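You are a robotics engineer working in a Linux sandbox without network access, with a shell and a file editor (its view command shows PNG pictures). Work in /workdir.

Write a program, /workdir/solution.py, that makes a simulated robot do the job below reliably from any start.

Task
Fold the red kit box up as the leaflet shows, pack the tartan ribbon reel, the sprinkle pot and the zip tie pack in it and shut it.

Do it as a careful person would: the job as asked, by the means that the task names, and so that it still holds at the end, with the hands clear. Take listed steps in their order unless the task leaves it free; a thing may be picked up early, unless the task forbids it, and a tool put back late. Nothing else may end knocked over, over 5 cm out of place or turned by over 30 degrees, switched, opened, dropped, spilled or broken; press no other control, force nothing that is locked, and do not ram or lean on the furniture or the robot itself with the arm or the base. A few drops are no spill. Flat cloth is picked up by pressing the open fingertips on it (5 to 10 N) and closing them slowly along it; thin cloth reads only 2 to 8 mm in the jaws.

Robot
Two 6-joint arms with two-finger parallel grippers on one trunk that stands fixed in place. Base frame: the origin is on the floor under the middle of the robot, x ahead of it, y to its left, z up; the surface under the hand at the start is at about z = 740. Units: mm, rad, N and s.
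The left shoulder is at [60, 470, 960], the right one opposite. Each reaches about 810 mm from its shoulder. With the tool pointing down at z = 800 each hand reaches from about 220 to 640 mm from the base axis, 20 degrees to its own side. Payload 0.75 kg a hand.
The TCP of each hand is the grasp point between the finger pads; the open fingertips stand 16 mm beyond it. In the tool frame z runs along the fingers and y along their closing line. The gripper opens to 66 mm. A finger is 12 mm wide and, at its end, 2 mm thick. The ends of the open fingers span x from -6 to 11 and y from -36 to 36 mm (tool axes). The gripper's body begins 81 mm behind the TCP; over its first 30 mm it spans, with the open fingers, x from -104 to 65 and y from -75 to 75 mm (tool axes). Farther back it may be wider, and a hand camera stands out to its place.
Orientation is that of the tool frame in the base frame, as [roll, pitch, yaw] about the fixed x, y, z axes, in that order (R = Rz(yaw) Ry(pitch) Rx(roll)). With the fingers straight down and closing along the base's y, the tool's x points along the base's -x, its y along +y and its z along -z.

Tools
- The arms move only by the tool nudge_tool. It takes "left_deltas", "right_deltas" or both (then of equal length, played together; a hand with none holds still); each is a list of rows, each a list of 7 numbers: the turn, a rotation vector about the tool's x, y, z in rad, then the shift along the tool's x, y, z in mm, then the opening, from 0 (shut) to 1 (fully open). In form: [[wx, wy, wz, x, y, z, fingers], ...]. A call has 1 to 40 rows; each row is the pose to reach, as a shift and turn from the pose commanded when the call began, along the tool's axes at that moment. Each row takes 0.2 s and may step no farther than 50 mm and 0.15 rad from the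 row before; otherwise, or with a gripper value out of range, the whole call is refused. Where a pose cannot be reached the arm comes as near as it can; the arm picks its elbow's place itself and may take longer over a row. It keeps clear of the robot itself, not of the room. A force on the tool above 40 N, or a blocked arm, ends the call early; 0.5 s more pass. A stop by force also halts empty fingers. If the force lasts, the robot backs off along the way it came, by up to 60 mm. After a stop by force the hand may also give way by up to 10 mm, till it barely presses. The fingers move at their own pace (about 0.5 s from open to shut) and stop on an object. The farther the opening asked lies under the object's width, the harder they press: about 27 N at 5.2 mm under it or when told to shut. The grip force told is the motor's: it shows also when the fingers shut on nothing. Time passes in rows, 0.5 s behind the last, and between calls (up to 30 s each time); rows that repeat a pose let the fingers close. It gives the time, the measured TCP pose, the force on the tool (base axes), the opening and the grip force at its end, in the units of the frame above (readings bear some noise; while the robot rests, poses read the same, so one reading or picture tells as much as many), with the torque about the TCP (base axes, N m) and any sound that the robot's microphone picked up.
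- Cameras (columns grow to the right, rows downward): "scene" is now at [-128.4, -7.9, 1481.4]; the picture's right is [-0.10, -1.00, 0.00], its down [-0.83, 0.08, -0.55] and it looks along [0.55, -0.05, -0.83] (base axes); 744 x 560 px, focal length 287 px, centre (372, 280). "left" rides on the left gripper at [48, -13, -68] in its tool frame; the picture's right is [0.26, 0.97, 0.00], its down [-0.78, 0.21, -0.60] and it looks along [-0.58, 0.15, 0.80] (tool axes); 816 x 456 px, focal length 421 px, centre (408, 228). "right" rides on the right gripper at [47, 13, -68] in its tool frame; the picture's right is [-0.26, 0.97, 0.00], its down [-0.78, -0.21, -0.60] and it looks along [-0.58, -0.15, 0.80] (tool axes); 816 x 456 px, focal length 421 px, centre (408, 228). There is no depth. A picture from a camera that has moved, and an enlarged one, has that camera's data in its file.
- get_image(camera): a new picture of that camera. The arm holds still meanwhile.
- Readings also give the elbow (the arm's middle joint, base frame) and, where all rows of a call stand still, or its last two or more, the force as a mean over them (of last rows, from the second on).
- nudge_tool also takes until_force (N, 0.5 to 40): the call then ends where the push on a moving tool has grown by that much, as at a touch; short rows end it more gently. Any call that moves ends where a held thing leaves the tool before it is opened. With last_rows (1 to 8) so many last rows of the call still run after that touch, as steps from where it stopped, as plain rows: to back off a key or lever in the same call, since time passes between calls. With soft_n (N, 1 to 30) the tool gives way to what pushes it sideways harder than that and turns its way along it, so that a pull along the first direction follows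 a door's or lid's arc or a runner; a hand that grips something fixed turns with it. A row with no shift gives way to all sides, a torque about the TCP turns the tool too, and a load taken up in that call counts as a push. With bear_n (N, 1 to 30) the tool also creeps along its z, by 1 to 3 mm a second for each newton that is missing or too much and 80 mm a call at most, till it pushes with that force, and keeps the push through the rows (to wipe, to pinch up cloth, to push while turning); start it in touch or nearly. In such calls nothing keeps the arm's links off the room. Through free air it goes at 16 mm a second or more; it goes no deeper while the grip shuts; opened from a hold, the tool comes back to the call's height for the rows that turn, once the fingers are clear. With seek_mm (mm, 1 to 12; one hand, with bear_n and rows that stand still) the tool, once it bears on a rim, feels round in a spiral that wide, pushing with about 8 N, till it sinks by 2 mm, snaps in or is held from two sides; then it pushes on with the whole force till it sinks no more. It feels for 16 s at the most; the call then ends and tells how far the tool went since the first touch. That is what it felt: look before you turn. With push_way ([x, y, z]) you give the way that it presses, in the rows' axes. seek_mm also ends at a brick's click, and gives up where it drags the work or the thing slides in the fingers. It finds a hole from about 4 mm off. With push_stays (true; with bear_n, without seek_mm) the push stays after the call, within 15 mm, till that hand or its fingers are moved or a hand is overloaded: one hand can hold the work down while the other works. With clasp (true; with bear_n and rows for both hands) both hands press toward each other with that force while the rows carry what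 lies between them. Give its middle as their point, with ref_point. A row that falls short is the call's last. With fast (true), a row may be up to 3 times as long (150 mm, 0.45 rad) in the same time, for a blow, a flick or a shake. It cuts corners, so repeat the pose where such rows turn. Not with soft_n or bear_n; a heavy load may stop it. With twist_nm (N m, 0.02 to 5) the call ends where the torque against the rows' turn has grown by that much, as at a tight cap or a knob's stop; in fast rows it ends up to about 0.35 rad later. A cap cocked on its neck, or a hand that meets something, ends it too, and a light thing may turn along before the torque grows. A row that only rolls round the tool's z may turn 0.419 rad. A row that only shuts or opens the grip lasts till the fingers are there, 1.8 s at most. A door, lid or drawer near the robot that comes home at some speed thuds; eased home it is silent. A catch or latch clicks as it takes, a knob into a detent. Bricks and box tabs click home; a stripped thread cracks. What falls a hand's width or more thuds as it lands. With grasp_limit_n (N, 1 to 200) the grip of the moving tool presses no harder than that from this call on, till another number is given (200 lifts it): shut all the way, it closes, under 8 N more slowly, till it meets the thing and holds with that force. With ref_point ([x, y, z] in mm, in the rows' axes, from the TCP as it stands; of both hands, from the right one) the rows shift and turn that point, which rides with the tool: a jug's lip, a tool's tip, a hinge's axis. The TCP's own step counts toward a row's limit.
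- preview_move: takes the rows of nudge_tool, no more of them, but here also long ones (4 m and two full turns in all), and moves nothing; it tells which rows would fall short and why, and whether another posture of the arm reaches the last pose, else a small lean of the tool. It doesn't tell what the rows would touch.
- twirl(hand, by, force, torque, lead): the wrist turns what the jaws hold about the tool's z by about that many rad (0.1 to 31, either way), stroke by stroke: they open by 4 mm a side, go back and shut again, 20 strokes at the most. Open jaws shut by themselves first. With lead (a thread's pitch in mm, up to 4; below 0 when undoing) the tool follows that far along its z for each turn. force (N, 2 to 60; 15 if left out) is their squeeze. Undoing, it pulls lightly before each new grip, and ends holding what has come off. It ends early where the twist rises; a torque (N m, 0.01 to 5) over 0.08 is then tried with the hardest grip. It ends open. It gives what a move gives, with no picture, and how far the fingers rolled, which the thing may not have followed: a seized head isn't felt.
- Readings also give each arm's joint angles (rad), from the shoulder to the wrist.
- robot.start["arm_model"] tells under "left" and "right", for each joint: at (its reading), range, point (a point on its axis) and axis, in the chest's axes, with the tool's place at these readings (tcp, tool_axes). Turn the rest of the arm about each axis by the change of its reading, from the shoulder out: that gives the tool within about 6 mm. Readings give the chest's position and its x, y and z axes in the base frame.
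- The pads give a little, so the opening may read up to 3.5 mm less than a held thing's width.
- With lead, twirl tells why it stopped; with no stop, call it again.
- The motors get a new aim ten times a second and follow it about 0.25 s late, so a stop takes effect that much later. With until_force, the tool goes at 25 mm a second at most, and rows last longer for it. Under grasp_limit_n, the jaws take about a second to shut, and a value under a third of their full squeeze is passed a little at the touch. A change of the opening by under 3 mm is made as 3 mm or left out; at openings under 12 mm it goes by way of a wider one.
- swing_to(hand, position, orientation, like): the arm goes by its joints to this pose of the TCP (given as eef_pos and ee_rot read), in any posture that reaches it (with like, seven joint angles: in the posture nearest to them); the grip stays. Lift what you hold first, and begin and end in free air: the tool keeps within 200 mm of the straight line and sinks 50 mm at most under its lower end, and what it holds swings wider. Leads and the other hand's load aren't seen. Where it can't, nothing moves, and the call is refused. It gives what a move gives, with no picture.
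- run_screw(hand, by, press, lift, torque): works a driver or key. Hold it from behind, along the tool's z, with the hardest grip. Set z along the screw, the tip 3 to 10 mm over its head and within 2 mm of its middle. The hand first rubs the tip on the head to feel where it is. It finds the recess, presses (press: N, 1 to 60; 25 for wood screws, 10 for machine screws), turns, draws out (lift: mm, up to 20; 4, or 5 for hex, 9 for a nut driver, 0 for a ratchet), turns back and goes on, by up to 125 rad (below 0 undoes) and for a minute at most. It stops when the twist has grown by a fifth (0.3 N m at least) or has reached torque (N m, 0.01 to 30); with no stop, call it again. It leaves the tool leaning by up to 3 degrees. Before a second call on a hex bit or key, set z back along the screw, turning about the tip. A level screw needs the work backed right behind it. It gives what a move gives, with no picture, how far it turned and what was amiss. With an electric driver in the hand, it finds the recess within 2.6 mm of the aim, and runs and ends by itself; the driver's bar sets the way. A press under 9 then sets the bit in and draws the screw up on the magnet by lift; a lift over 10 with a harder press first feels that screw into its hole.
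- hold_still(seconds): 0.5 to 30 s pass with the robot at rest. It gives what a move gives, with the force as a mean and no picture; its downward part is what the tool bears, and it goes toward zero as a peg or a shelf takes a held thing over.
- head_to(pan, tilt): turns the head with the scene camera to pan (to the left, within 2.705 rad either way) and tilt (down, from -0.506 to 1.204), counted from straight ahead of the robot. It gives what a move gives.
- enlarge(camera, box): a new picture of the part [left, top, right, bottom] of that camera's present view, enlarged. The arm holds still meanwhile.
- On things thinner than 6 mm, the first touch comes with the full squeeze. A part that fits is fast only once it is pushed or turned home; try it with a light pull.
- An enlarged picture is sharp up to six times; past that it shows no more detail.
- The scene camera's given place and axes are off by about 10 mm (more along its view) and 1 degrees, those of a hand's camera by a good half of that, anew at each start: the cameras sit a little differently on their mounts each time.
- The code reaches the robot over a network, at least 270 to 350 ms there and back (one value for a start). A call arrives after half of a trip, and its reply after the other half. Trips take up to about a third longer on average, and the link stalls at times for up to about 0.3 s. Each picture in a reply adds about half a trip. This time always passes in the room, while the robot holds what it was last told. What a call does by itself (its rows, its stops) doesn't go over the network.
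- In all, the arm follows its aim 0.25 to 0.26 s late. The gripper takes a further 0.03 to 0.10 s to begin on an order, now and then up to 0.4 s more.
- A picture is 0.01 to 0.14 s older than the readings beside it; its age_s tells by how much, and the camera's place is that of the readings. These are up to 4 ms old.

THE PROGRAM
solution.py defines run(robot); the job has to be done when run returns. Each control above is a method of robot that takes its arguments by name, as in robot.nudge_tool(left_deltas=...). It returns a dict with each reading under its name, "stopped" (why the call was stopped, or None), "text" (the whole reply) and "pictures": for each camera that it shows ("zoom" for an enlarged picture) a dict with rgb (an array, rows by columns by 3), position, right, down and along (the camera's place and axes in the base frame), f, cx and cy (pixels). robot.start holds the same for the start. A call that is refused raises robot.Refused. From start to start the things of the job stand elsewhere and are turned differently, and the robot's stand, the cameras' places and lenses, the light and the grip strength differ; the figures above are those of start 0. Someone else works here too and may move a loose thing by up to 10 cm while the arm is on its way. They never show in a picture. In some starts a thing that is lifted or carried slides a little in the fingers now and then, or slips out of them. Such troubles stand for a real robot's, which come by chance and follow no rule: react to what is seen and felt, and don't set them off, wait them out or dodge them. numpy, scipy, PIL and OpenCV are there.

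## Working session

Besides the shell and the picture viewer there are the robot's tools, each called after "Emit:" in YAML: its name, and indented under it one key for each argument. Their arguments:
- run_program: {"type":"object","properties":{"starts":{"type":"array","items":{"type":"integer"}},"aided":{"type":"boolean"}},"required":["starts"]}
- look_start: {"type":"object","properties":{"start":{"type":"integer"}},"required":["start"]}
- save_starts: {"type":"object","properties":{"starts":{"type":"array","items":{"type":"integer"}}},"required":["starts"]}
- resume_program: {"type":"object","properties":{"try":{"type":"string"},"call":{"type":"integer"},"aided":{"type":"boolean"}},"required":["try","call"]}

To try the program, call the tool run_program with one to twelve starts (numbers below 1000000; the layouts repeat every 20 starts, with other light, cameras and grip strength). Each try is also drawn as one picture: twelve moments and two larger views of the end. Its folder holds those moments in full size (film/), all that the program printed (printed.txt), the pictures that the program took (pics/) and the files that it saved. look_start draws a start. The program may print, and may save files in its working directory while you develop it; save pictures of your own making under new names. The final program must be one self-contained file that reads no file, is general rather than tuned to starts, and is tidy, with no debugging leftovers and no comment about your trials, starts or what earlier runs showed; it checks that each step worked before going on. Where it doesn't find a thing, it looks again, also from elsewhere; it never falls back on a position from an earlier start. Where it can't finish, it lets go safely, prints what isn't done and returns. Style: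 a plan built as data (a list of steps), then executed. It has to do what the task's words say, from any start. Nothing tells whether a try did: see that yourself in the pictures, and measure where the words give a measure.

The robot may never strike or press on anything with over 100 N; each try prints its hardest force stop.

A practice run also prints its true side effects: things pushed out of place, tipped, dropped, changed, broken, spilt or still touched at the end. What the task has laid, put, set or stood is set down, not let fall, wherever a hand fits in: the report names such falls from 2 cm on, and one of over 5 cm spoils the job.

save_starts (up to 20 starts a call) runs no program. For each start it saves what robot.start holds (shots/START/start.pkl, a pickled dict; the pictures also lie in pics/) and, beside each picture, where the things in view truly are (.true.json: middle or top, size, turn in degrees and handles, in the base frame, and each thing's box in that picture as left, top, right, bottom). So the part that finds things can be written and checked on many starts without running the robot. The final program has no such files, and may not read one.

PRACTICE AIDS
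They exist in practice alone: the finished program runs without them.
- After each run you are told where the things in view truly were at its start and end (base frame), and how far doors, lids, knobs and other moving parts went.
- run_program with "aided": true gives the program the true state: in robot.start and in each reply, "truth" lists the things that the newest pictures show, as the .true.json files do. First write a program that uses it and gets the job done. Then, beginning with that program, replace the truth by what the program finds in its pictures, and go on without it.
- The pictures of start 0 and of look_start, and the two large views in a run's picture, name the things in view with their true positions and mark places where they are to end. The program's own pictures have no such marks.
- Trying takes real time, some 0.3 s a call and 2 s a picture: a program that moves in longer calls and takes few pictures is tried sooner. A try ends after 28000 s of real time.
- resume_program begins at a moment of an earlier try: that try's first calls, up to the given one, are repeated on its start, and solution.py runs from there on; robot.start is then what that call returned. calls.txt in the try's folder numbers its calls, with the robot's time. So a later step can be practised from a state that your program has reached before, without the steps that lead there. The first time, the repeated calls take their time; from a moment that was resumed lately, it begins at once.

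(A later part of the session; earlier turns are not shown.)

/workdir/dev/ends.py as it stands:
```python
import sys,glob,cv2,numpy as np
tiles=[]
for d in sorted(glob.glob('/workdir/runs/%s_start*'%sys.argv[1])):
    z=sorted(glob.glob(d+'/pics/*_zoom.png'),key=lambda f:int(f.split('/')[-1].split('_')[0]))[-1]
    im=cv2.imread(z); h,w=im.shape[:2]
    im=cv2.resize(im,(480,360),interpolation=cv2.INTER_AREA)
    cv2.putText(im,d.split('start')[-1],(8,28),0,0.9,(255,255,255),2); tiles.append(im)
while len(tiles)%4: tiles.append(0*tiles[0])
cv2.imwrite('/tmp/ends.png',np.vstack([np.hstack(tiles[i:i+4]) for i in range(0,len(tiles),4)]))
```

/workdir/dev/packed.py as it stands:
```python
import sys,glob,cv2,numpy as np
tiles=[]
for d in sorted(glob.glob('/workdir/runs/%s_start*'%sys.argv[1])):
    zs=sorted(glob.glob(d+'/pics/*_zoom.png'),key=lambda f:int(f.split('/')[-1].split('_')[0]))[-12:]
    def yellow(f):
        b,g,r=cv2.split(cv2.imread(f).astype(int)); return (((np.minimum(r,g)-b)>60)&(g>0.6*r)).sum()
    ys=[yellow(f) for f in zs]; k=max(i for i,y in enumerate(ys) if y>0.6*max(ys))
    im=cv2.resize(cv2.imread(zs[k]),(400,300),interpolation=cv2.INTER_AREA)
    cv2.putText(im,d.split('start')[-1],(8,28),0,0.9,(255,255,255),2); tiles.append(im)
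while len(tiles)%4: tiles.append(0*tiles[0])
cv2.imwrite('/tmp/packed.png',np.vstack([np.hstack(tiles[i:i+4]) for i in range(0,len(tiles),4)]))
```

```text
truly, at the start (base frame, mm): red kit box middle [358.0, -177.0, 741.0], turned 163.0 degrees; tartan ribbon reel middle [312.0, 148.0, 756.0], turned -91.0 degrees; red kit box inside top [358.0, -179.0, 743.0], turned 163.0 degrees; sprinkle pot middle [397.0, 147.0, 757.0], turned -91.0 degrees; zip tie pack middle [482.0, 145.0, 754.0], turned -91.0 degrees; trims tray middle [402.0, 147.0, 746.0], turned -91.0 degrees; red kit box inner wall middle [413.0, -1.0, 741.0], turned to 0.0 degrees (shut 90.0, open 0.0); red kit box right front ear middle [280.0, -20.0, 741.0], turned to -0.0 degrees (shut 90.0, open 0.0); red kit box wall top middle [405.0, -28.0, 741.0], turned to -0.0 degrees (shut 90.0, open 0.0); red kit box front wall middle [396.0, -56.0, 741.0], turned to -0.0 degrees (shut 90.0, open 0.0); red kit box right side middle [242.0, -141.0, 741.0], turned to 0.0 degrees (shut 90.0, open 0.0); towel middle [480.0, 333.0, 761.0], its own corners [[614.0, 347.0, 742.0], [541.0, 395.0, 741.0], [345.0, 269.0, 763.0], [471.0, 348.0, 783.0]], 21% lying open; red kit box back wall middle [321.0, -299.0, 741.0], turned to -0.0 degrees (shut 90.0, open 0.0); red kit box right back ear middle [204.0, -263.0, 741.0], turned to 0.0 degrees (shut 90.0, open 0.0); red kit box left side middle [475.0, -214.0, 741.0], turned to 0.0 degrees (shut 90.0, open 0.0); red kit box left back ear middle [438.0, -335.0, 741.0], turned to 0.0 degrees (shut 90.0, open 0.0)
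truly, at the end (base frame, mm): red kit box middle [364.0, -85.0, 741.0], turned -178.0 degrees; tartan ribbon reel middle [396.0, -115.0, 755.0], turned -38.0 degrees; zip tie pack middle [323.0, -91.0, 753.0], turned -88.0 degrees; towel middle [480.0, 333.0, 761.0], its own corners [[614.0, 347.0, 742.0], [541.0, 395.0, 741.0], [345.0, 269.0, 763.0], [471.0, 348.0, 783.0]], 21% lying open; red t-shirt middle [524.0, -803.0, 772.0], its own corners (two of the hem, then the upper outer ends) [[520.0, -724.0, 741.0], [528.0, -796.0, 741.0], [426.0, -852.0, 741.0], [601.0, -748.0, 741.0]], the middle of its top edge [501.0, -887.0, 745.0], 21% lying open; trims tray middle [402.0, 147.0, 746.0], turned -91.0 degrees; red kit box back wall middle [367.0, -188.0, 767.0], turned to 87.7 degrees (shut 90.0, open 0.0); red kit box right back ear middle [299.0, -186.0, 767.0], turned to 89.5 degrees (shut 90.0, open 0.0)
truly, parts that move: red kit box inner wall turns from 90 (shut) to 0 (open) degrees: 0 at the start, 0 to 104 on the way, 89.3 at the end; red kit box right front ear turns from 90 (shut) to 0 (open) degrees: -0 at the start, -41.1 to 149.2 on the way, 89.6 at the end; red kit box wall top turns from 90 (shut) to 0 (open) degrees: -0 at the start, -0.1 to 97.8 on the way, 89.9 at the end; red kit box front wall turns from 90 (shut) to 0 (open) degrees: -0 at the start, -0 to 90 on the way, 89.4 at the end; red kit box right side turns from 90 (shut) to 0 (open) degrees: 0 at the start, 0 to 151.1 on the way, 90.2 at the end; red kit box back wall turns from 90 (shut) to 0 (open) degrees: -0 at the start, -0.1 to 90.5 on the way, 87.7 at the end; red kit box right back ear turns from 90 (shut) to 0 (open) degrees: 0 at the start, -41.6 to 150.3 on the way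, 89.5 at the end; red kit box left side turns from 90 (shut) to 0 (open) degrees: 0 at the start, 0 to 162.6 on the way, 90.9 at the end

start 164: the program ran to its end; ended at 1131 s after 385 calls; force stops 0; side effects: none; picture: runs/149_start164/film.png
truly, at the start (base frame, mm): red kit box middle [290.0, -155.0, 741.0], turned 166.0 degrees; tartan ribbon reel middle [506.0, 190.0, 756.0], turned 96.0 degrees; red kit box inside top [290.0, -156.0, 743.0], turned 166.0 degrees; sprinkle pot middle [422.0, 181.0, 757.0], turned 96.0 degrees; zip tie pack middle [337.0, 171.0, 754.0], turned 96.0 degrees; trims tray middle [417.0, 180.0, 746.0], turned 96.0 degrees; towel middle [430.0, 383.0, 761.0], its own corners [[564.0, 397.0, 742.0], [491.0, 445.0, 741.0], [295.0, 319.0, 763.0], [421.0, 398.0, 783.0]], 21% lying open; red kit box front wall middle [322.0, -31.0, 741.0], turned to -0.0 degrees (shut 90.0, open 0.0); red kit box wall top middle [329.0, -3.0, 741.0], turned to -0.0 degrees (shut 90.0, open 0.0); red kit box left front ear middle [440.0, -61.0, 741.0], turned to -0.0 degrees (shut 90.0, open 0.0); red kit box left side middle [409.0, -185.0, 741.0], turned to 0.0 degrees (shut 90.0, open 0.0); red kit box inner wall middle [336.0, 24.0, 741.0], turned to 0.0 degrees (shut 90.0, open 0.0); red kit box right front ear middle [203.0, -1.0, 741.0], turned to -0.0 degrees (shut 90.0, open 0.0); red kit box back wall middle [259.0, -278.0, 741.0], turned to -0.0 degrees (shut 90.0, open 0.0); red kit box left back ear middle [377.0, -308.0, 741.0], turned to 0.0 degrees (shut 90.0, open 0.0); leaflet middle [622.0, -226.0, 873.0], turned -83.0 degrees
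truly, at the end (base frame, mm): red kit box middle [358.0, -89.0, 741.0], turned -177.0 degrees; tartan ribbon reel middle [386.0, -116.0, 755.0], turned 129.0 degrees; zip tie pack middle [315.0, -95.0, 753.0], turned 93.0 degrees; towel middle [430.0, 383.0, 761.0], its own corners [[564.0, 397.0, 742.0], [491.0, 445.0, 741.0], [295.0, 319.0, 763.0], [421.0, 398.0, 783.0]], 21% lying open; red t-shirt middle [474.0, -753.0, 772.0], its own corners (two of the hem, then the upper outer ends) [[470.0, -674.0, 741.0], [478.0, -746.0, 741.0], [376.0, -802.0, 741.0], [551.0, -698.0, 741.0]], the middle of its top edge [451.0, -837.0, 745.0], 21% lying open; trims tray middle [417.0, 180.0, 746.0], turned 96.0 degrees; red kit box back wall middle [362.0, -191.0, 767.0], turned to 87.7 degrees (shut 90.0, open 0.0); red kit box right back ear middle [294.0, -190.0, 767.0], turned to 89.5 degrees (shut 90.0, open 0.0)
truly, parts that move: red kit box front wall turns from 90 (shut) to 0 (open) degrees: -0 at the start, -0 to 90.4 on the way, 89.4 at the end; red kit box wall top turns from 90 (shut) to 0 (open) degrees: -0 at the start, -0.1 to 97.7 on the way, 88.4 at the end; red kit box left front ear turns from 90 (shut) to 0 (open) degrees: -0 at the start, -78.2 to 102.2 on the way, 89.6 at the end; red kit box left side turns from 90 (shut) to 0 (open) degrees: 0 at the start, 0 to 162.2 on the way, 91.5 at the end; red kit box inner wall turns from 90 (shut) to 0 (open) degrees: 0 at the start, 0 to 103.6 on the way, 90.8 at the end; red kit box right front ear turns from 90 (shut) to 0 (open) degrees: -0 at the start, -47.7 to 142.5 on the way, 89.6 at the end; red kit box back wall turns from 90 (shut) to 0 (open) degrees: -0 at the start, -0.2 to 90.5 on the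 way, 87.7 at the end; red kit box left back ear turns from 90 (shut) to 0 (open) degrees: 0 at the start, -78.1 to 137.7 on the way, 89.5 at the end
Trying to fold the left back ear: the hands find no postures for it.

start 165: the program ran to its end; ended at 1204 s after 416 calls; force stops 1, the hardest at 40 N; side effects: none; picture: runs/149_start165/film.png
truly, at the start (base frame, mm): red kit box middle [428.0, -118.0, 741.0], turned -174.0 degrees; tartan ribbon reel middle [328.0, 184.0, 756.0], turned -83.0 degrees; red kit box inside top [429.0, -120.0, 743.0], turned -174.0 degrees; sprinkle pot middle [412.0, 195.0, 757.0], turned -83.0 degrees; zip tie pack middle [497.0, 206.0, 754.0], turned -83.0 degrees; trims tray middle [417.0, 195.0, 746.0], turned -83.0 degrees; red kit box inner wall middle [409.0, 66.0, 741.0], turned to 0.0 degrees (shut 90.0, open 0.0); red kit box wall top middle [412.0, 37.0, 741.0], turned to -0.0 degrees (shut 90.0, open 0.0); red kit box right front ear middle [294.0, -4.0, 741.0], turned to -0.0 degrees (shut 90.0, open 0.0); red kit box front wall middle [415.0, 9.0, 741.0], turned to -0.0 degrees (shut 90.0, open 0.0); red kit box right side middle [307.0, -131.0, 741.0], turned to 0.0 degrees (shut 90.0, open 0.0); red kit box left front ear middle [536.0, 22.0, 741.0], turned to -0.0 degrees (shut 90.0, open 0.0); red kit box right back ear middle [320.0, -257.0, 741.0], turned to 0.0 degrees (shut 90.0, open 0.0); red kit box back wall middle [442.0, -245.0, 741.0], turned to -0.0 degrees (shut 90.0, open 0.0); towel middle [530.0, 383.0, 761.0], its own corners [[664.0, 397.0, 742.0], [591.0, 445.0, 741.0], [395.0, 319.0, 763.0], [521.0, 398.0, 783.0]], 21% lying open; red kit box left side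 middle [550.0, -105.0, 741.0], turned to 0.0 degrees (shut 90.0, open 0.0)
truly, at the end (base frame, mm): red kit box middle [359.0, -85.0, 741.0], turned -176.0 degrees; tartan ribbon reel middle [396.0, -115.0, 755.0], turned -35.0 degrees; zip tie pack middle [320.0, -98.0, 753.0], turned -87.0 degrees; towel middle [530.0, 383.0, 761.0], its own corners [[664.0, 397.0, 742.0], [591.0, 445.0, 741.0], [395.0, 319.0, 763.0], [521.0, 398.0, 783.0]], 21% lying open; red t-shirt middle [574.0, -753.0, 772.0], its own corners (two of the hem, then the upper outer ends) [[570.0, -674.0, 741.0], [578.0, -746.0, 741.0], [476.0, -802.0, 741.0], [651.0, -698.0, 741.0]], the middle of its top edge [551.0, -837.0, 745.0], 21% lying open; trims tray middle [417.0, 195.0, 746.0], turned -83.0 degrees; red kit box back wall middle [366.0, -187.0, 767.0], turned to 87.7 degrees (shut 90.0, open 0.0)
truly, parts that move: red kit box inner wall turns from 90 (shut) to 0 (open) degrees: 0 at the start, 0 to 103.4 on the way, 89.3 at the end; red kit box wall top turns from 90 (shut) to 0 (open) degrees: -0 at the start, -0.1 to 97.4 on the way, 89.9 at the end; red kit box right front ear turns from 90 (shut) to 0 (open) degrees: -0 at the start, -60 to 143.6 on the way, 89.6 at the end; red kit box front wall turns from 90 (shut) to 0 (open) degrees: -0 at the start, -0 to 90.3 on the way, 89.4 at the end; red kit box right side turns from 90 (shut) to 0 (open) degrees: 0 at the start, 0 to 156.5 on the way, 90.2 at the end; red kit box left front ear turns from 90 (shut) to 0 (open) degrees: -0 at the start, -78.2 to 101.8 on the way, 89.6 at the end; red kit box right back ear turns from 90 (shut) to 0 (open) degrees: 0 at the start, -60.4 to 112.4 on the way, 89.5 at the end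; red kit box back wall turns from 90 (shut) to 0 (open) degrees: -0 at the start, -0.2 to 90.6 on the way, 87.7 at the end
Trying to fold the left back ear: the hands find no postures for it.
Trying to tuck the inner wall in: a hand was blocked.

start 166: the program ran to its end; ended at 1123 s after 384 calls; force stops 0; side effects: none; picture: runs/149_start166/film.png
truly, at the start (base frame, mm): red kit box middle [360.0, -143.0, 741.0], turned 159.0 degrees; tartan ribbon reel middle [325.0, 176.0, 756.0], turned -96.0 degrees; red kit box inside top [359.0, -145.0, 743.0], turned 159.0 degrees; sprinkle pot middle [409.0, 167.0, 757.0], turned -96.0 degrees; zip tie pack middle [494.0, 158.0, 754.0], turned -96.0 degrees; red kit box right side middle [246.0, -99.0, 741.0], turned to 0.0 degrees (shut 90.0, open 0.0); red kit box front wall middle [406.0, -24.0, 741.0], turned to -0.0 degrees (shut 90.0, open 0.0); red kit box back wall middle [314.0, -262.0, 741.0], turned to -0.0 degrees (shut 90.0, open 0.0); red kit box right front ear middle [292.0, 20.0, 741.0], turned to -0.0 degrees (shut 90.0, open 0.0); red kit box right back ear middle [201.0, -218.0, 741.0], turned to 0.0 degrees (shut 90.0, open 0.0); red kit box wall top middle [416.0, 3.0, 741.0], turned to -0.0 degrees (shut 90.0, open 0.0); red kit box left side middle [474.0, -187.0, 741.0], turned to 0.0 degrees (shut 90.0, open 0.0); trims tray middle [414.0, 167.0, 746.0], turned -96.0 degrees; red kit box inner wall middle [426.0, 29.0, 741.0], turned to 0.0 degrees (shut 90.0, open 0.0); red kit box left front ear middle [520.0, -68.0, 741.0], turned to -0.0 degrees (shut 90.0, open 0.0); red kit box left back ear middle [428.0, -305.0, 741.0], turned to 0.0 degrees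 (shut 90.0, open 0.0)
truly, at the end (base frame, mm): red kit box middle [356.0, -87.0, 741.0], turned -178.0 degrees; tartan ribbon reel middle [388.0, -119.0, 755.0], turned -51.0 degrees; zip tie pack middle [314.0, -94.0, 753.0], turned -88.0 degrees; towel middle [430.0, 383.0, 761.0], its own corners [[564.0, 397.0, 742.0], [491.0, 445.0, 741.0], [295.0, 319.0, 763.0], [421.0, 398.0, 783.0]], 21% lying open; red t-shirt middle [474.0, -753.0, 772.0], its own corners (two of the hem, then the upper outer ends) [[470.0, -674.0, 741.0], [478.0, -746.0, 741.0], [376.0, -802.0, 741.0], [551.0, -698.0, 741.0]], the middle of its top edge [451.0, -837.0, 745.0], 21% lying open; trims tray middle [414.0, 167.0, 746.0], turned -96.0 degrees; red kit box back wall middle [358.0, -190.0, 767.0], turned to 87.7 degrees (shut 90.0, open 0.0)
truly, parts that move: red kit box right side turns from 90 (shut) to 0 (open) degrees: 0 at the start, 0 to 151.5 on the way, 90.4 at the end; red kit box front wall turns from 90 (shut) to 0 (open) degrees: -0 at the start, -0 to 90.5 on the way, 89.5 at the end; red kit box back wall turns from 90 (shut) to 0 (open) degrees: -0 at the start, -0 to 90.5 on the way, 87.7 at the end; red kit box right front ear turns from 90 (shut) to 0 (open) degrees: -0 at the start, -42.4 to 142.6 on the way, 89.6 at the end; red kit box right back ear turns from 90 (shut) to 0 (open) degrees: 0 at the start, -42.9 to 152.9 on the way, 89.5 at the end; red kit box wall top turns from 90 (shut) to 0 (open) degrees: -0 at the start, -0.1 to 98.3 on the way, 88.4 at the end; red kit box left side turns from 90 (shut) to 0 (open) degrees: 0 at the start, 0 to 162.8 on the way, 91.4 at the end; red kit box inner wall turns from 90 (shut) to 0 (open) degrees: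 0 at the start, 0 to 109.3 on the way, 91.1 at the end

start 167: the program ran to its end; ended at 1075 s after 377 calls; force stops 0; side effects: none; picture: runs/149_start167/film.png
truly, at the start (base frame, mm): red kit box middle [400.0, -136.0, 741.0], turned -180.0 degrees; tartan ribbon reel middle [294.0, 230.0, 756.0], turned -84.0 degrees; red kit box inside top [400.0, -137.0, 743.0], turned -180.0 degrees; sprinkle pot middle [378.0, 239.0, 757.0], turned -84.0 degrees; zip tie pack middle [463.0, 249.0, 754.0], turned -84.0 degrees; towel middle [480.0, 433.0, 761.0], its own corners [[614.0, 447.0, 742.0], [541.0, 495.0, 741.0], [345.0, 369.0, 763.0], [471.0, 448.0, 783.0]], 21% lying open; trims tray middle [383.0, 240.0, 746.0], turned -84.0 degrees; red kit box right front ear middle [278.0, -9.0, 741.0], turned to -0.0 degrees (shut 90.0, open 0.0); red kit box right side middle [278.0, -136.0, 741.0], turned to 0.0 degrees (shut 90.0, open 0.0); red kit box front wall middle [400.0, -8.0, 741.0], turned to -0.0 degrees (shut 90.0, open 0.0); red kit box wall top middle [399.0, 20.0, 741.0], turned to -0.0 degrees (shut 90.0, open 0.0); red kit box inner wall middle [399.0, 49.0, 741.0], turned to 0.0 degrees (shut 90.0, open 0.0); red kit box right back ear middle [278.0, -263.0, 741.0], turned to 0.0 degrees (shut 90.0, open 0.0); red kit box left front ear middle [522.0, -8.0, 741.0], turned to -0.0 degrees (shut 90.0, open 0.0); red kit box back wall middle [400.0, -263.0, 741.0], turned to -0.0 degrees (shut 90.0, open 0.0); red kit box left side middle [522.0, -135.0, 741.0], turned to 0.0 degrees (shut 90.0, open 0.0)
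truly, at the end (base frame, mm): red kit box middle [332.0, -73.0, 741.0], turned -179.0 degrees; tartan ribbon reel middle [365.0, -108.0, 755.0], turned -39.0 degrees; zip tie pack middle [291.0, -81.0, 753.0], turned -89.0 degrees; towel middle [480.0, 433.0, 761.0], its own corners [[614.0, 447.0, 742.0], [541.0, 495.0, 741.0], [345.0, 369.0, 763.0], [471.0, 448.0, 783.0]], 21% lying open; red t-shirt middle [524.0, -703.0, 772.0], its own corners (two of the hem, then the upper outer ends) [[520.0, -624.0, 741.0], [528.0, -696.0, 741.0], [426.0, -752.0, 741.0], [601.0, -648.0, 741.0]], the middle of its top edge [501.0, -787.0, 745.0], 21% lying open; trims tray middle [383.0, 240.0, 746.0], turned -84.0 degrees
truly, parts that move: red kit box right front ear turns from 90 (shut) to 0 (open) degrees: -0 at the start, -64.1 to 113 on the way, 89.6 at the end; red kit box right side turns from 90 (shut) to 0 (open) degrees: 0 at the start, 0 to 157.8 on the way, 90.3 at the end; red kit box front wall turns from 90 (shut) to 0 (open) degrees: -0 at the start, -0 to 90 on the way, 89.5 at the end; red kit box wall top turns from 90 (shut) to 0 (open) degrees: -0 at the start, -0.1 to 97.9 on the way, 90.3 at the end; red kit box inner wall turns from 90 (shut) to 0 (open) degrees: 0 at the start, 0 to 100 on the way, 88.9 at the end; red kit box right back ear turns from 90 (shut) to 0 (open) degrees: 0 at the start, -64.5 to 144.2 on the way, 89.6 at the end; red kit box left front ear turns from 90 (shut) to 0 (open) degrees: -0 at the start, -78.5 to 156.6 on the way, 89.6 at the end; red kit box back wall turns from 90 (shut) to 0 (open) degrees: -0 at the start, -0 to 90.5 on the way, 87.7 at the end

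start 168: the program ran to its end; ended at 1206 s after 429 calls; force stops 0; side effects: none; picture: runs/149_start168/film.png
truly, at the start (base frame, mm): red kit box middle [328.0, -245.0, 741.0], turned -177.0 degrees; tartan ribbon reel middle [508.0, 108.0, 756.0], turned 100.0 degrees; red kit box inside top [328.0, -247.0, 743.0], turned -177.0 degrees; sprinkle pot middle [424.0, 93.0, 757.0], turned 100.0 degrees; zip tie pack middle [340.0, 78.0, 754.0], turned 100.0 degrees; red kit box left side middle [450.0, -238.0, 741.0], turned to 0.0 degrees (shut 90.0, open 0.0); red kit box left back ear middle [456.0, -365.0, 741.0], turned to 0.0 degrees (shut 90.0, open 0.0); trims tray middle [419.0, 92.0, 746.0], turned 100.0 degrees; red kit box back wall middle [335.0, -372.0, 741.0], turned to -0.0 degrees (shut 90.0, open 0.0); red kit box inner wall middle [317.0, -61.0, 741.0], turned to 0.0 degrees (shut 90.0, open 0.0); leaflet middle [652.0, -277.0, 873.0], turned -84.0 degrees; red kit box wall top middle [319.0, -89.0, 741.0], turned to -0.0 degrees (shut 90.0, open 0.0); red kit box left front ear middle [442.0, -111.0, 741.0], turned to -0.0 degrees (shut 90.0, open 0.0); red kit box front wall middle [321.0, -118.0, 741.0], turned to -0.0 degrees (shut 90.0, open 0.0); red kit box right side middle [206.0, -252.0, 741.0], turned to 0.0 degrees (shut 90.0, open 0.0); red kit box right back ear middle [213.0, -378.0, 741.0], turned to 0.0 degrees (shut 90.0, open 0.0)
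truly, at the end (base frame, mm): red kit box middle [304.0, -122.0, 741.0], turned -177.0 degrees; tartan ribbon reel middle [336.0, -152.0, 755.0], turned 132.0 degrees; zip tie pack middle [271.0, -123.0, 753.0], turned 93.0 degrees; towel middle [430.0, 283.0, 761.0], its own corners [[564.0, 298.0, 742.0], [491.0, 345.0, 741.0], [295.0, 219.0, 763.0], [420.0, 298.0, 783.0]], 21% lying open; red t-shirt middle [475.0, -853.0, 772.0], its own corners (two of the hem, then the upper outer ends) [[470.0, -774.0, 741.0], [478.0, -846.0, 741.0], [376.0, -902.0, 741.0], [552.0, -798.0, 741.0]], the middle of its top edge [452.0, -937.0, 745.0], 21% lying open; red kit box back wall middle [309.0, -224.0, 767.0], turned to 87.9 degrees (shut 90.0, open 0.0); red kit box left back ear middle [377.0, -215.0, 767.0], turned to 91.8 degrees (shut 90.0, open 0.0); red kit box right back ear middle [241.0, -224.0, 767.0], turned to 89.5 degrees (shut 90.0, open 0.0)
truly, parts that move: red kit box left side turns from 90 (shut) to 0 (open) degrees: 0 at the start, 0 to 162.6 on the way, 90.2 at the end; red kit box left back ear turns from 90 (shut) to 0 (open) degrees: 0 at the start, -78.8 to 157.8 on the way, 91.8 at the end; red kit box back wall turns from 90 (shut) to 0 (open) degrees: -0 at the start, -0.1 to 90.5 on the way, 87.9 at the end; red kit box inner wall turns from 90 (shut) to 0 (open) degrees: 0 at the start, 0 to 108.2 on the way, 89.8 at the end; red kit box wall top turns from 90 (shut) to 0 (open) degrees: -0 at the start, -0.1 to 98 on the way, 89.4 at the end; red kit box left front ear turns from 90 (shut) to 0 (open) degrees: -0 at the start, -78.8 to 141.3 on the way, 89.6 at the end; red kit box front wall turns from 90 (shut) to 0 (open) degrees: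 -0 at the start, -0 to 90.5 on the way, 89.4 at the end; red kit box right side turns from 90 (shut) to 0 (open) degrees: 0 at the start, 0 to 155.9 on the way, 90.1 at the end
Trying to fold the left back ear: the hands find no postures for it.

start 169: the program ran to its end; ended at 1174 s after 406 calls; force stops 0; side effects: none; picture: runs/149_start169/film.png
truly, at the start (base frame, mm): red kit box middle [407.0, -102.0, 741.0], turned -148.0 degrees; tartan ribbon reel middle [326.0, 212.0, 756.0], turned -97.0 degrees; red kit box inside top [408.0, -104.0, 743.0], turned -148.0 degrees; sprinkle pot middle [411.0, 201.0, 757.0], turned -97.0 degrees; zip tie pack middle [495.0, 191.0, 754.0], turned -97.0 degrees; trims tray middle [415.0, 201.0, 746.0], turned -97.0 degrees; red kit box right front ear middle [236.0, -59.0, 741.0], turned to -0.0 degrees (shut 90.0, open 0.0); red kit box left front ear middle [443.0, 70.0, 741.0], turned to -0.0 degrees (shut 90.0, open 0.0); red kit box inner wall middle [309.0, 54.0, 741.0], turned to 0.0 degrees (shut 90.0, open 0.0); red kit box front wall middle [340.0, 5.0, 741.0], turned to -0.0 degrees (shut 90.0, open 0.0); red kit box wall top middle [324.0, 30.0, 741.0], turned to -0.0 degrees (shut 90.0, open 0.0); red kit box right side middle [304.0, -167.0, 741.0], turned to 0.0 degrees (shut 90.0, open 0.0); towel middle [530.0, 383.0, 761.0], its own corners [[664.0, 397.0, 742.0], [591.0, 445.0, 741.0], [395.0, 319.0, 763.0], [521.0, 398.0, 783.0]], 21% lying open; red kit box left side middle [511.0, -37.0, 741.0], turned to 0.0 degrees (shut 90.0, open 0.0); red kit box right back ear middle [372.0, -275.0, 741.0], turned to 0.0 degrees (shut 90.0, open 0.0); red kit box back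 wall middle [475.0, -210.0, 741.0], turned to -0.0 degrees (shut 90.0, open 0.0)
truly, at the end (base frame, mm): red kit box middle [333.0, -65.0, 741.0], turned -177.0 degrees; tartan ribbon reel middle [364.0, -94.0, 755.0], turned -175.0 degrees; zip tie pack middle [292.0, -72.0, 753.0], turned -87.0 degrees; towel middle [530.0, 383.0, 761.0], its own corners [[664.0, 397.0, 742.0], [591.0, 445.0, 741.0], [395.0, 319.0, 763.0], [521.0, 398.0, 783.0]], 21% lying open; red t-shirt middle [574.0, -753.0, 772.0], its own corners (two of the hem, then the upper outer ends) [[570.0, -674.0, 741.0], [578.0, -746.0, 741.0], [476.0, -802.0, 741.0], [651.0, -698.0, 741.0]], the middle of its top edge [551.0, -837.0, 745.0], 21% lying open; trims tray middle [416.0, 201.0, 746.0], turned -97.0 degrees
truly, parts that move: red kit box right front ear turns from 90 (shut) to 0 (open) degrees: -0 at the start, -47.8 to 148.4 on the way, 89.6 at the end; red kit box left front ear turns from 90 (shut) to 0 (open) degrees: -0 at the start, -78.8 to 102.2 on the way, 89.6 at the end; red kit box inner wall turns from 90 (shut) to 0 (open) degrees: 0 at the start, 0 to 103 on the way, 89.9 at the end; red kit box front wall turns from 90 (shut) to 0 (open) degrees: -0 at the start, -0 to 90.4 on the way, 89.4 at the end; red kit box wall top turns from 90 (shut) to 0 (open) degrees: -0 at the start, -0.1 to 97.8 on the way, 89.3 at the end; red kit box right side turns from 90 (shut) to 0 (open) degrees: 0 at the start, 0 to 153 on the way, 90 at the end; red kit box left side turns from 90 (shut) to 0 (open) degrees: 0 at the start, 0 to 162.5 on the way, 91.5 at the end; red kit box right back ear turns from 90 (shut) to 0 (open) degrees: 0 at the start, -48.3 to 146.2 on the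 way, 90.7 at the end

start 170: the program ran to its end; ended at 1131 s after 390 calls; force stops 0; side effects: none; picture: runs/149_start170/film.png
truly, at the start (base frame, mm): red kit box middle [380.0, -127.0, 741.0], turned 178.0 degrees; tartan ribbon reel middle [304.0, 261.0, 756.0], turned -92.0 degrees; red kit box inside top [380.0, -129.0, 743.0], turned 178.0 degrees; sprinkle pot middle [389.0, 258.0, 757.0], turned -92.0 degrees; zip tie pack middle [474.0, 254.0, 754.0], turned -92.0 degrees; trims tray middle [394.0, 258.0, 746.0], turned -92.0 degrees; red kit box right side middle [258.0, -122.0, 741.0], turned to 0.0 degrees (shut 90.0, open 0.0); red kit box front wall middle [386.0, 0.0, 741.0], turned to -0.0 degrees (shut 90.0, open 0.0); red kit box right front ear middle [264.0, 6.0, 741.0], turned to -0.0 degrees (shut 90.0, open 0.0); red kit box wall top middle [387.0, 29.0, 741.0], turned to -0.0 degrees (shut 90.0, open 0.0); red kit box inner wall middle [388.0, 57.0, 741.0], turned to 0.0 degrees (shut 90.0, open 0.0); red kit box back wall middle [375.0, -254.0, 741.0], turned to -0.0 degrees (shut 90.0, open 0.0); red kit box left side middle [502.0, -132.0, 741.0], turned to 0.0 degrees (shut 90.0, open 0.0); towel middle [480.0, 433.0, 761.0], its own corners [[614.0, 448.0, 742.0], [541.0, 495.0, 741.0], [345.0, 369.0, 763.0], [470.0, 448.0, 783.0]], 21% lying open; red kit box right back ear middle [253.0, -249.0, 741.0], turned to 0.0 degrees (shut 90.0, open 0.0); red kit box left front ear middle [507.0, -5.0, 741.0], turned to -0.0 degrees (shut 90.0, open 0.0)
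truly, at the end (base frame, mm): red kit box middle [339.0, -72.0, 741.0], turned -179.0 degrees; tartan ribbon reel middle [371.0, -104.0, 755.0], turned -173.0 degrees; zip tie pack middle [296.0, -78.0, 753.0], turned -90.0 degrees; towel middle [480.0, 433.0, 761.0], its own corners [[614.0, 448.0, 742.0], [541.0, 495.0, 741.0], [345.0, 369.0, 763.0], [470.0, 448.0, 783.0]], 21% lying open; red t-shirt middle [525.0, -703.0, 772.0], its own corners (two of the hem, then the upper outer ends) [[520.0, -624.0, 741.0], [528.0, -696.0, 741.0], [426.0, -752.0, 741.0], [602.0, -648.0, 741.0]], the middle of its top edge [502.0, -787.0, 745.0], 21% lying open; trims tray middle [394.0, 258.0, 746.0], turned -92.0 degrees
truly, parts that move: red kit box right side turns from 90 (shut) to 0 (open) degrees: 0 at the start, 0 to 157.3 on the way, 90 at the end; red kit box front wall turns from 90 (shut) to 0 (open) degrees: -0 at the start, -0 to 90.1 on the way, 89.5 at the end; red kit box right front ear turns from 90 (shut) to 0 (open) degrees: -0 at the start, -62.4 to 122.1 on the way, 89.6 at the end; red kit box wall top turns from 90 (shut) to 0 (open) degrees: -0 at the start, -0.1 to 97.6 on the way, 89.9 at the end; red kit box inner wall turns from 90 (shut) to 0 (open) degrees: 0 at the start, 0 to 103.8 on the way, 89.3 at the end; red kit box back wall turns from 90 (shut) to 0 (open) degrees: -0 at the start, -0.1 to 90.5 on the way, 87.7 at the end; red kit box left side turns from 90 (shut) to 0 (open) degrees: 0 at the start, 0 to 161.8 on the way, 91.5 at the end; red kit box right back ear turns from 90 (shut) to 0 (open) degrees: 0 at the start, -62.9 to 142.4 on the way, 89.9 at the end

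start 171: the program ran to its end; ended at 1253 s after 430 calls; force stops 1, the hardest at 40 N; side effects: none; picture: runs/149_start171/film.png
truly, at the start (base frame, mm): red kit box middle [304.0, -124.0, 741.0], turned 161.0 degrees; tartan ribbon reel middle [292.0, 197.0, 756.0], turned -96.0 degrees; red kit box inside top [304.0, -126.0, 743.0], turned 161.0 degrees; sprinkle pot middle [376.0, 188.0, 757.0], turned -96.0 degrees; zip tie pack middle [461.0, 179.0, 754.0], turned -96.0 degrees; red kit box left side middle [420.0, -165.0, 741.0], turned to 0.0 degrees (shut 90.0, open 0.0); red kit box front wall middle [347.0, -4.0, 741.0], turned to -0.0 degrees (shut 90.0, open 0.0); trims tray middle [381.0, 188.0, 746.0], turned -96.0 degrees; red kit box back wall middle [262.0, -244.0, 741.0], turned to -0.0 degrees (shut 90.0, open 0.0); red kit box wall top middle [356.0, 23.0, 741.0], turned to -0.0 degrees (shut 90.0, open 0.0); red kit box right side middle [189.0, -83.0, 741.0], turned to 0.0 degrees (shut 90.0, open 0.0); red kit box left front ear middle [462.0, -44.0, 741.0], turned to -0.0 degrees (shut 90.0, open 0.0); red kit box inner wall middle [366.0, 50.0, 741.0], turned to 0.0 degrees (shut 90.0, open 0.0); red kit box left back ear middle [377.0, -284.0, 741.0], turned to 0.0 degrees (shut 90.0, open 0.0); red kit box right front ear middle [232.0, 37.0, 741.0], turned to -0.0 degrees (shut 90.0, open 0.0); leaflet middle [652.0, -163.0, 873.0], turned -93.0 degrees
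truly, at the end (base frame, mm): red kit box middle [338.0, -64.0, 741.0], turned -179.0 degrees; tartan ribbon reel middle [369.0, -98.0, 755.0], turned -48.0 degrees; sprinkle pot middle [362.0, -33.0, 756.0], turned -173.0 degrees; zip tie pack middle [295.0, -69.0, 753.0], turned -88.0 degrees; towel middle [430.0, 383.0, 761.0], its own corners [[564.0, 397.0, 742.0], [491.0, 445.0, 741.0], [295.0, 319.0, 763.0], [421.0, 398.0, 783.0]], 21% lying open; red t-shirt middle [474.0, -753.0, 772.0], its own corners (two of the hem, then the upper outer ends) [[470.0, -674.0, 741.0], [478.0, -746.0, 741.0], [376.0, -802.0, 741.0], [551.0, -698.0, 741.0]], the middle of its top edge [451.0, -837.0, 745.0], 21% lying open; trims tray middle [381.0, 188.0, 746.0], turned -96.0 degrees
truly, parts that move: red kit box left side turns from 90 (shut) to 0 (open) degrees: 0 at the start, 0 to 162.6 on the way, 91.5 at the end; red kit box front wall turns from 90 (shut) to 0 (open) degrees: -0 at the start, -0 to 90.3 on the way, 89.5 at the end; red kit box back wall turns from 90 (shut) to 0 (open) degrees: -0 at the start, -0.4 to 90.5 on the way, 87.8 at the end; red kit box wall top turns from 90 (shut) to 0 (open) degrees: -0 at the start, -0.1 to 96.5 on the way, 89.2 at the end; red kit box right side turns from 90 (shut) to 0 (open) degrees: 0 at the start, 0 to 160.1 on the way, 90 at the end; red kit box left front ear turns from 90 (shut) to 0 (open) degrees: -0 at the start, -78.8 to 109.4 on the way, 89.6 at the end; red kit box inner wall turns from 90 (shut) to 0 (open) degrees: 0 at the start, -1 to 103.1 on the way, 90 at the end; red kit box left back ear turns from 90 (shut) to 0 (open) degrees: 0 at the start, -78.8 to 135.4 on the way, 90.9 at the end
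Trying to fold the left front ear: the hands find no postures for it.
Trying to tuck the inner wall in: a hand was blocked.
```

```bash
cd /workdir && cp solution.py dev/keep/solution_149.py && python3 dev/ends.py 149 && python3 dev/packed.py 149
```

```text
(no output)
```

View /tmp/ends.png

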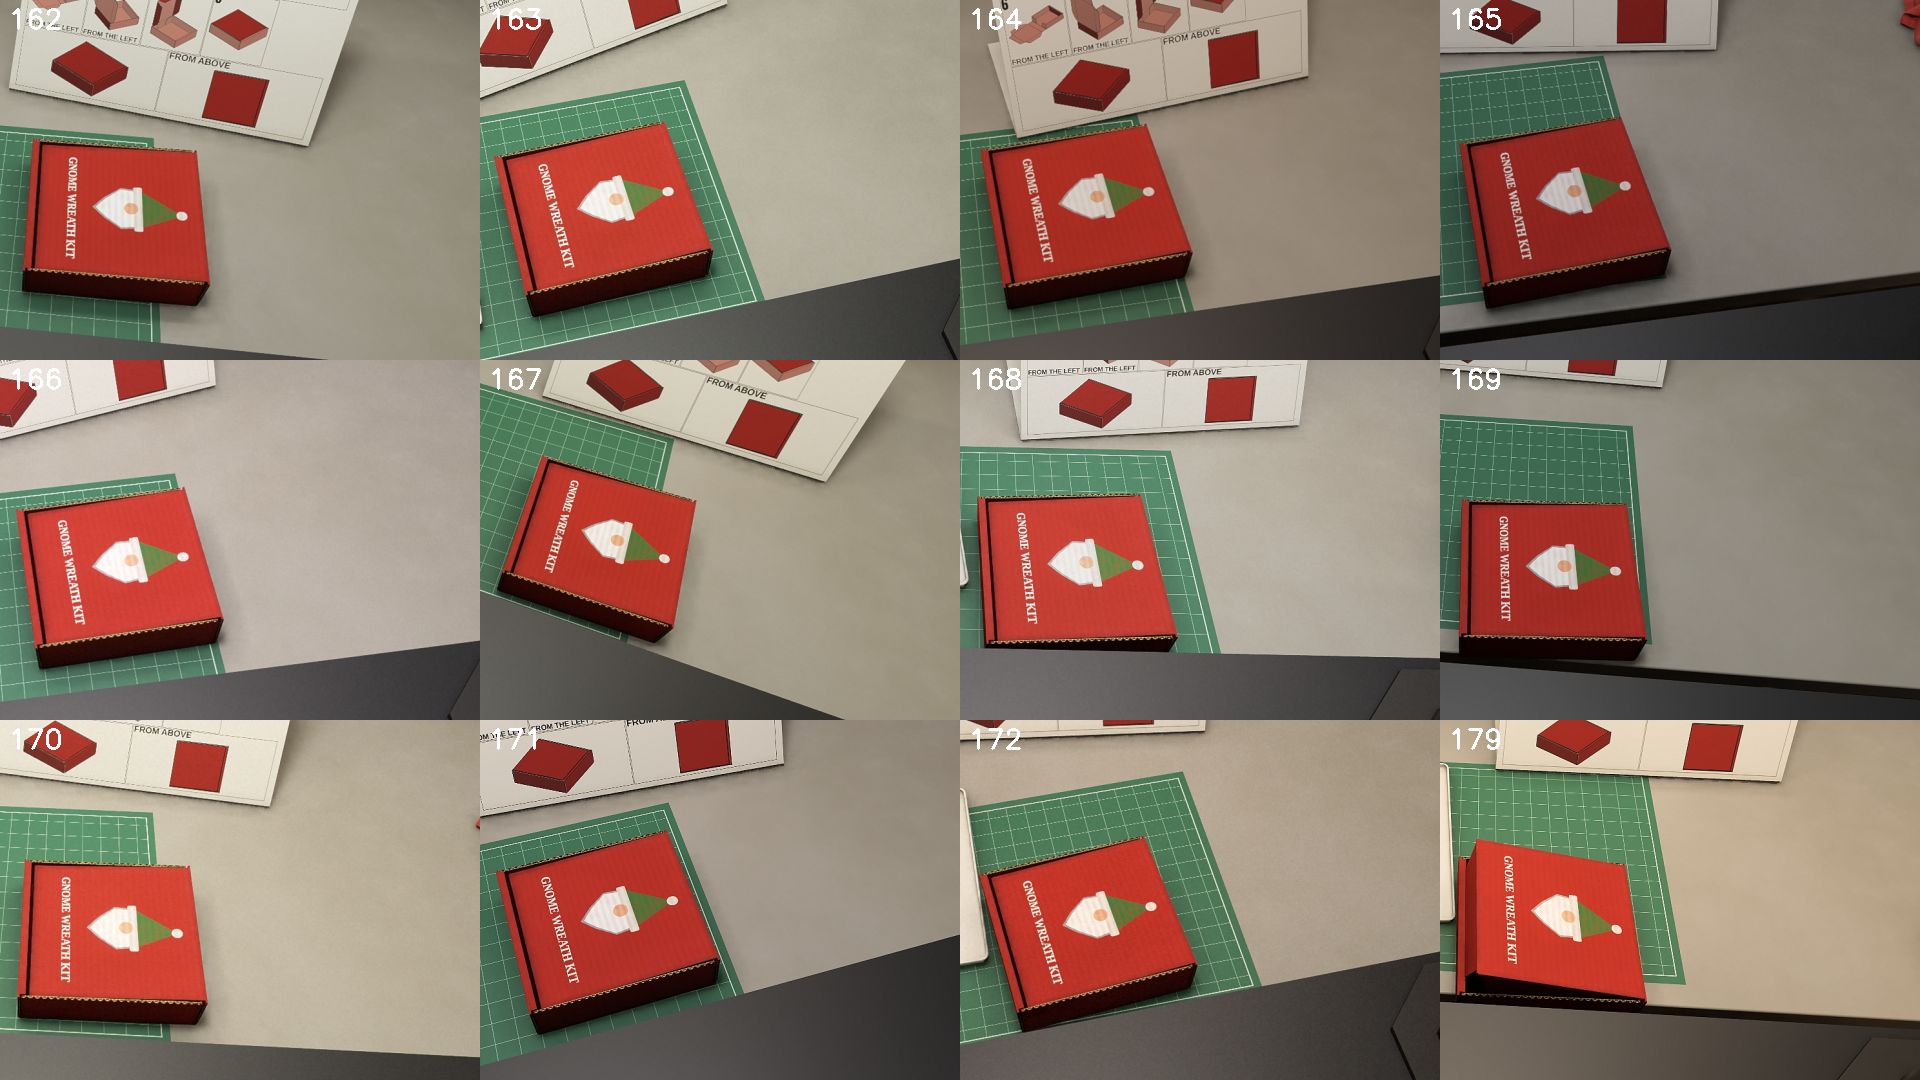

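View /tmp/packed.png

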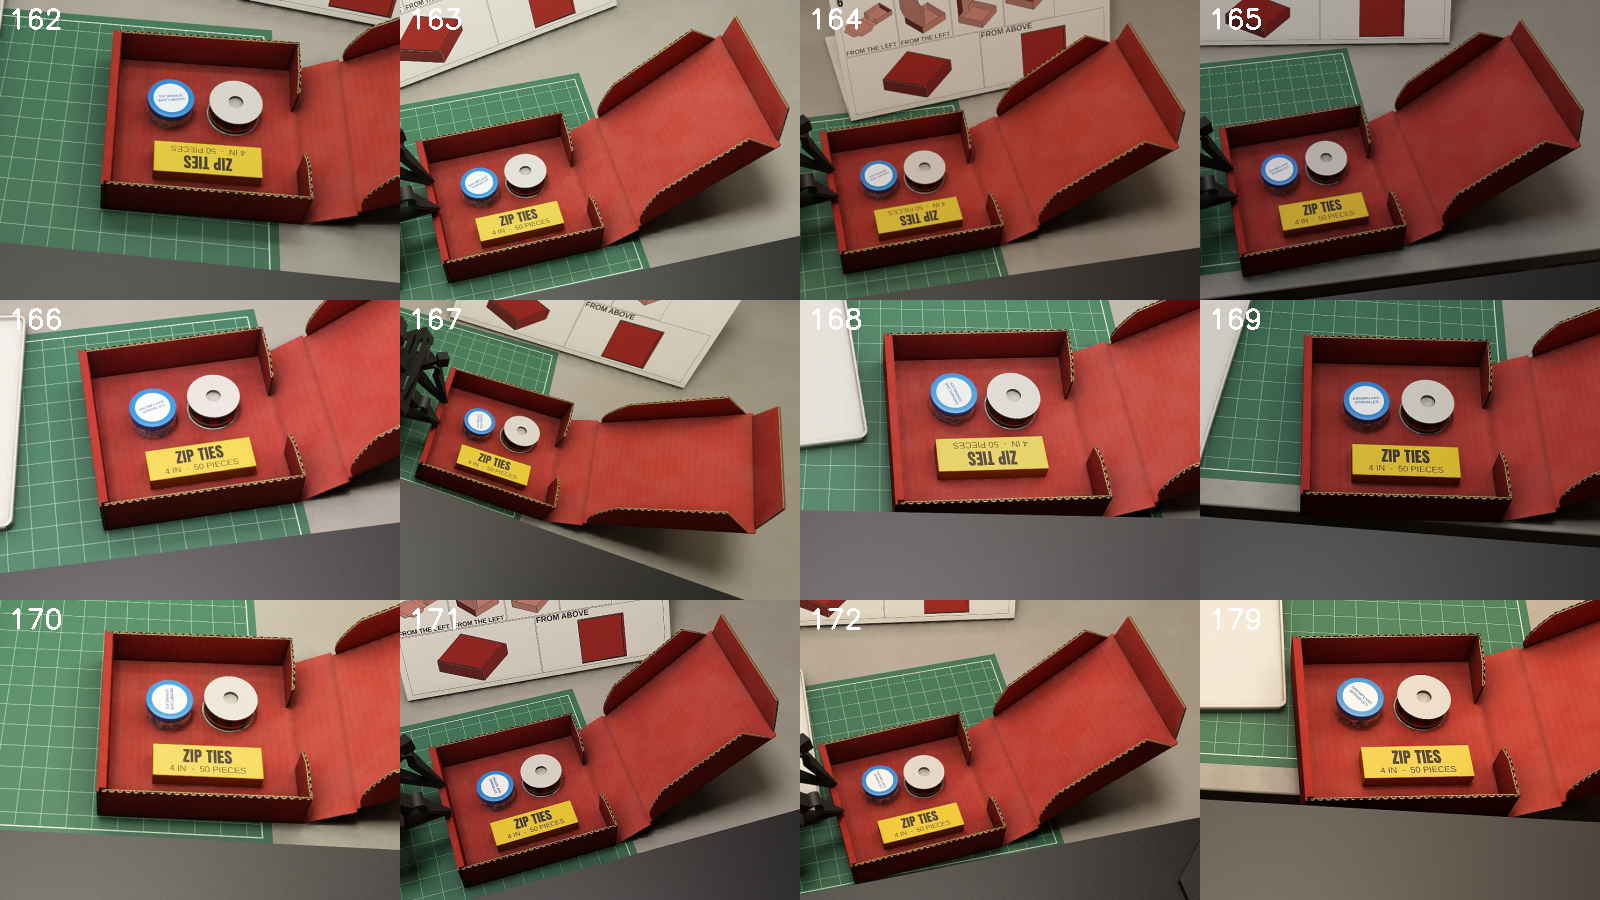

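```bash
cd /workdir && tail -45 runs/149_start179/calls.txt | cut -c1-220; ls runs/149_start179/pics | tail -30; ls src; wc -l src/*
```

```text
417 1138.5 s nudge_tool
418 1138.8 s enlarge
419 1139.4 s enlarge
420 1145.3 s nudge_tool
421 1145.6 s enlarge
422 1146.9 s nudge_tool
423 1149.2 s nudge_tool
424 1149.5 s enlarge
425 1154.1 s nudge_tool
426 1162.9 s nudge_tool
427 1167.6 s nudge_tool
428 1170.2 s nudge_tool
429 1172.1 s nudge_tool
430 1172.4 s enlarge
431 1174.3 s nudge_tool
432 1174.7 s enlarge
433 1176.7 s nudge_tool
434 1180.2 s nudge_tool
435 1180.5 s enlarge
436 1184.1 s nudge_tool
437 1186.8 s nudge_tool
438 1189.4 s nudge_tool
439 1194.5 s nudge_tool
440 1195.5 s swing_to
441 1196.6 s nudge_tool
442 1197.6 s swing_to
443 1202.5 s nudge_tool
444 1203.6 s swing_to
445 1204.6 s nudge_tool
446 1205.7 s swing_to
447 1206.0 s enlarge
448 1237.2 s swing_to
449 1238.2 s swing_to
450 1238.5 s enlarge
451 1269.7 s swing_to
452 1270.8 s swing_to
453 1271.1 s enlarge
454 1302.3 s swing_to
455 1303.4 s swing_to
456 1303.7 s enlarge
457 1334.9 s swing_to
458 1336.0 s swing_to
459 1336.3 s enlarge
460 1340.1 s swing_to
461 1341.2 s swing_to
458_zoom.json
458_zoom.png
461_left.json
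461_left.png
467_zoom.json
467_zoom.png
472_zoom.json
472_zoom.png
473_zoom.json
473_zoom.png
475_zoom.json
475_zoom.png
478_zoom.json
478_zoom.png
484_zoom.json
484_zoom.png
486_zoom.json
486_zoom.png
489_zoom.json
489_zoom.png
502_zoom.json
502_zoom.png
505_zoom.json
505_zoom.png
509_zoom.json
509_zoom.png
512_zoom.json
512_zoom.png
515_zoom.json
515_zoom.png
a_base.py
b_arm.py
c_box.py
d_sight.py
e_table.py
f_rig.py
g_plan.py
h_calib.py
i_walls.py
j_lid.py
k_items.py
z_run.py
   132 src/a_base.py
   119 src/b_arm.py
   113 src/c_box.py
   248 src/d_sight.py
    85 src/e_table.py
   215 src/f_rig.py
   415 src/g_plan.py
   209 src/h_calib.py
   340 src/i_walls.py
   230 src/j_lid.py
   196 src/k_items.py
    97 src/z_run.py
  2399 total
```

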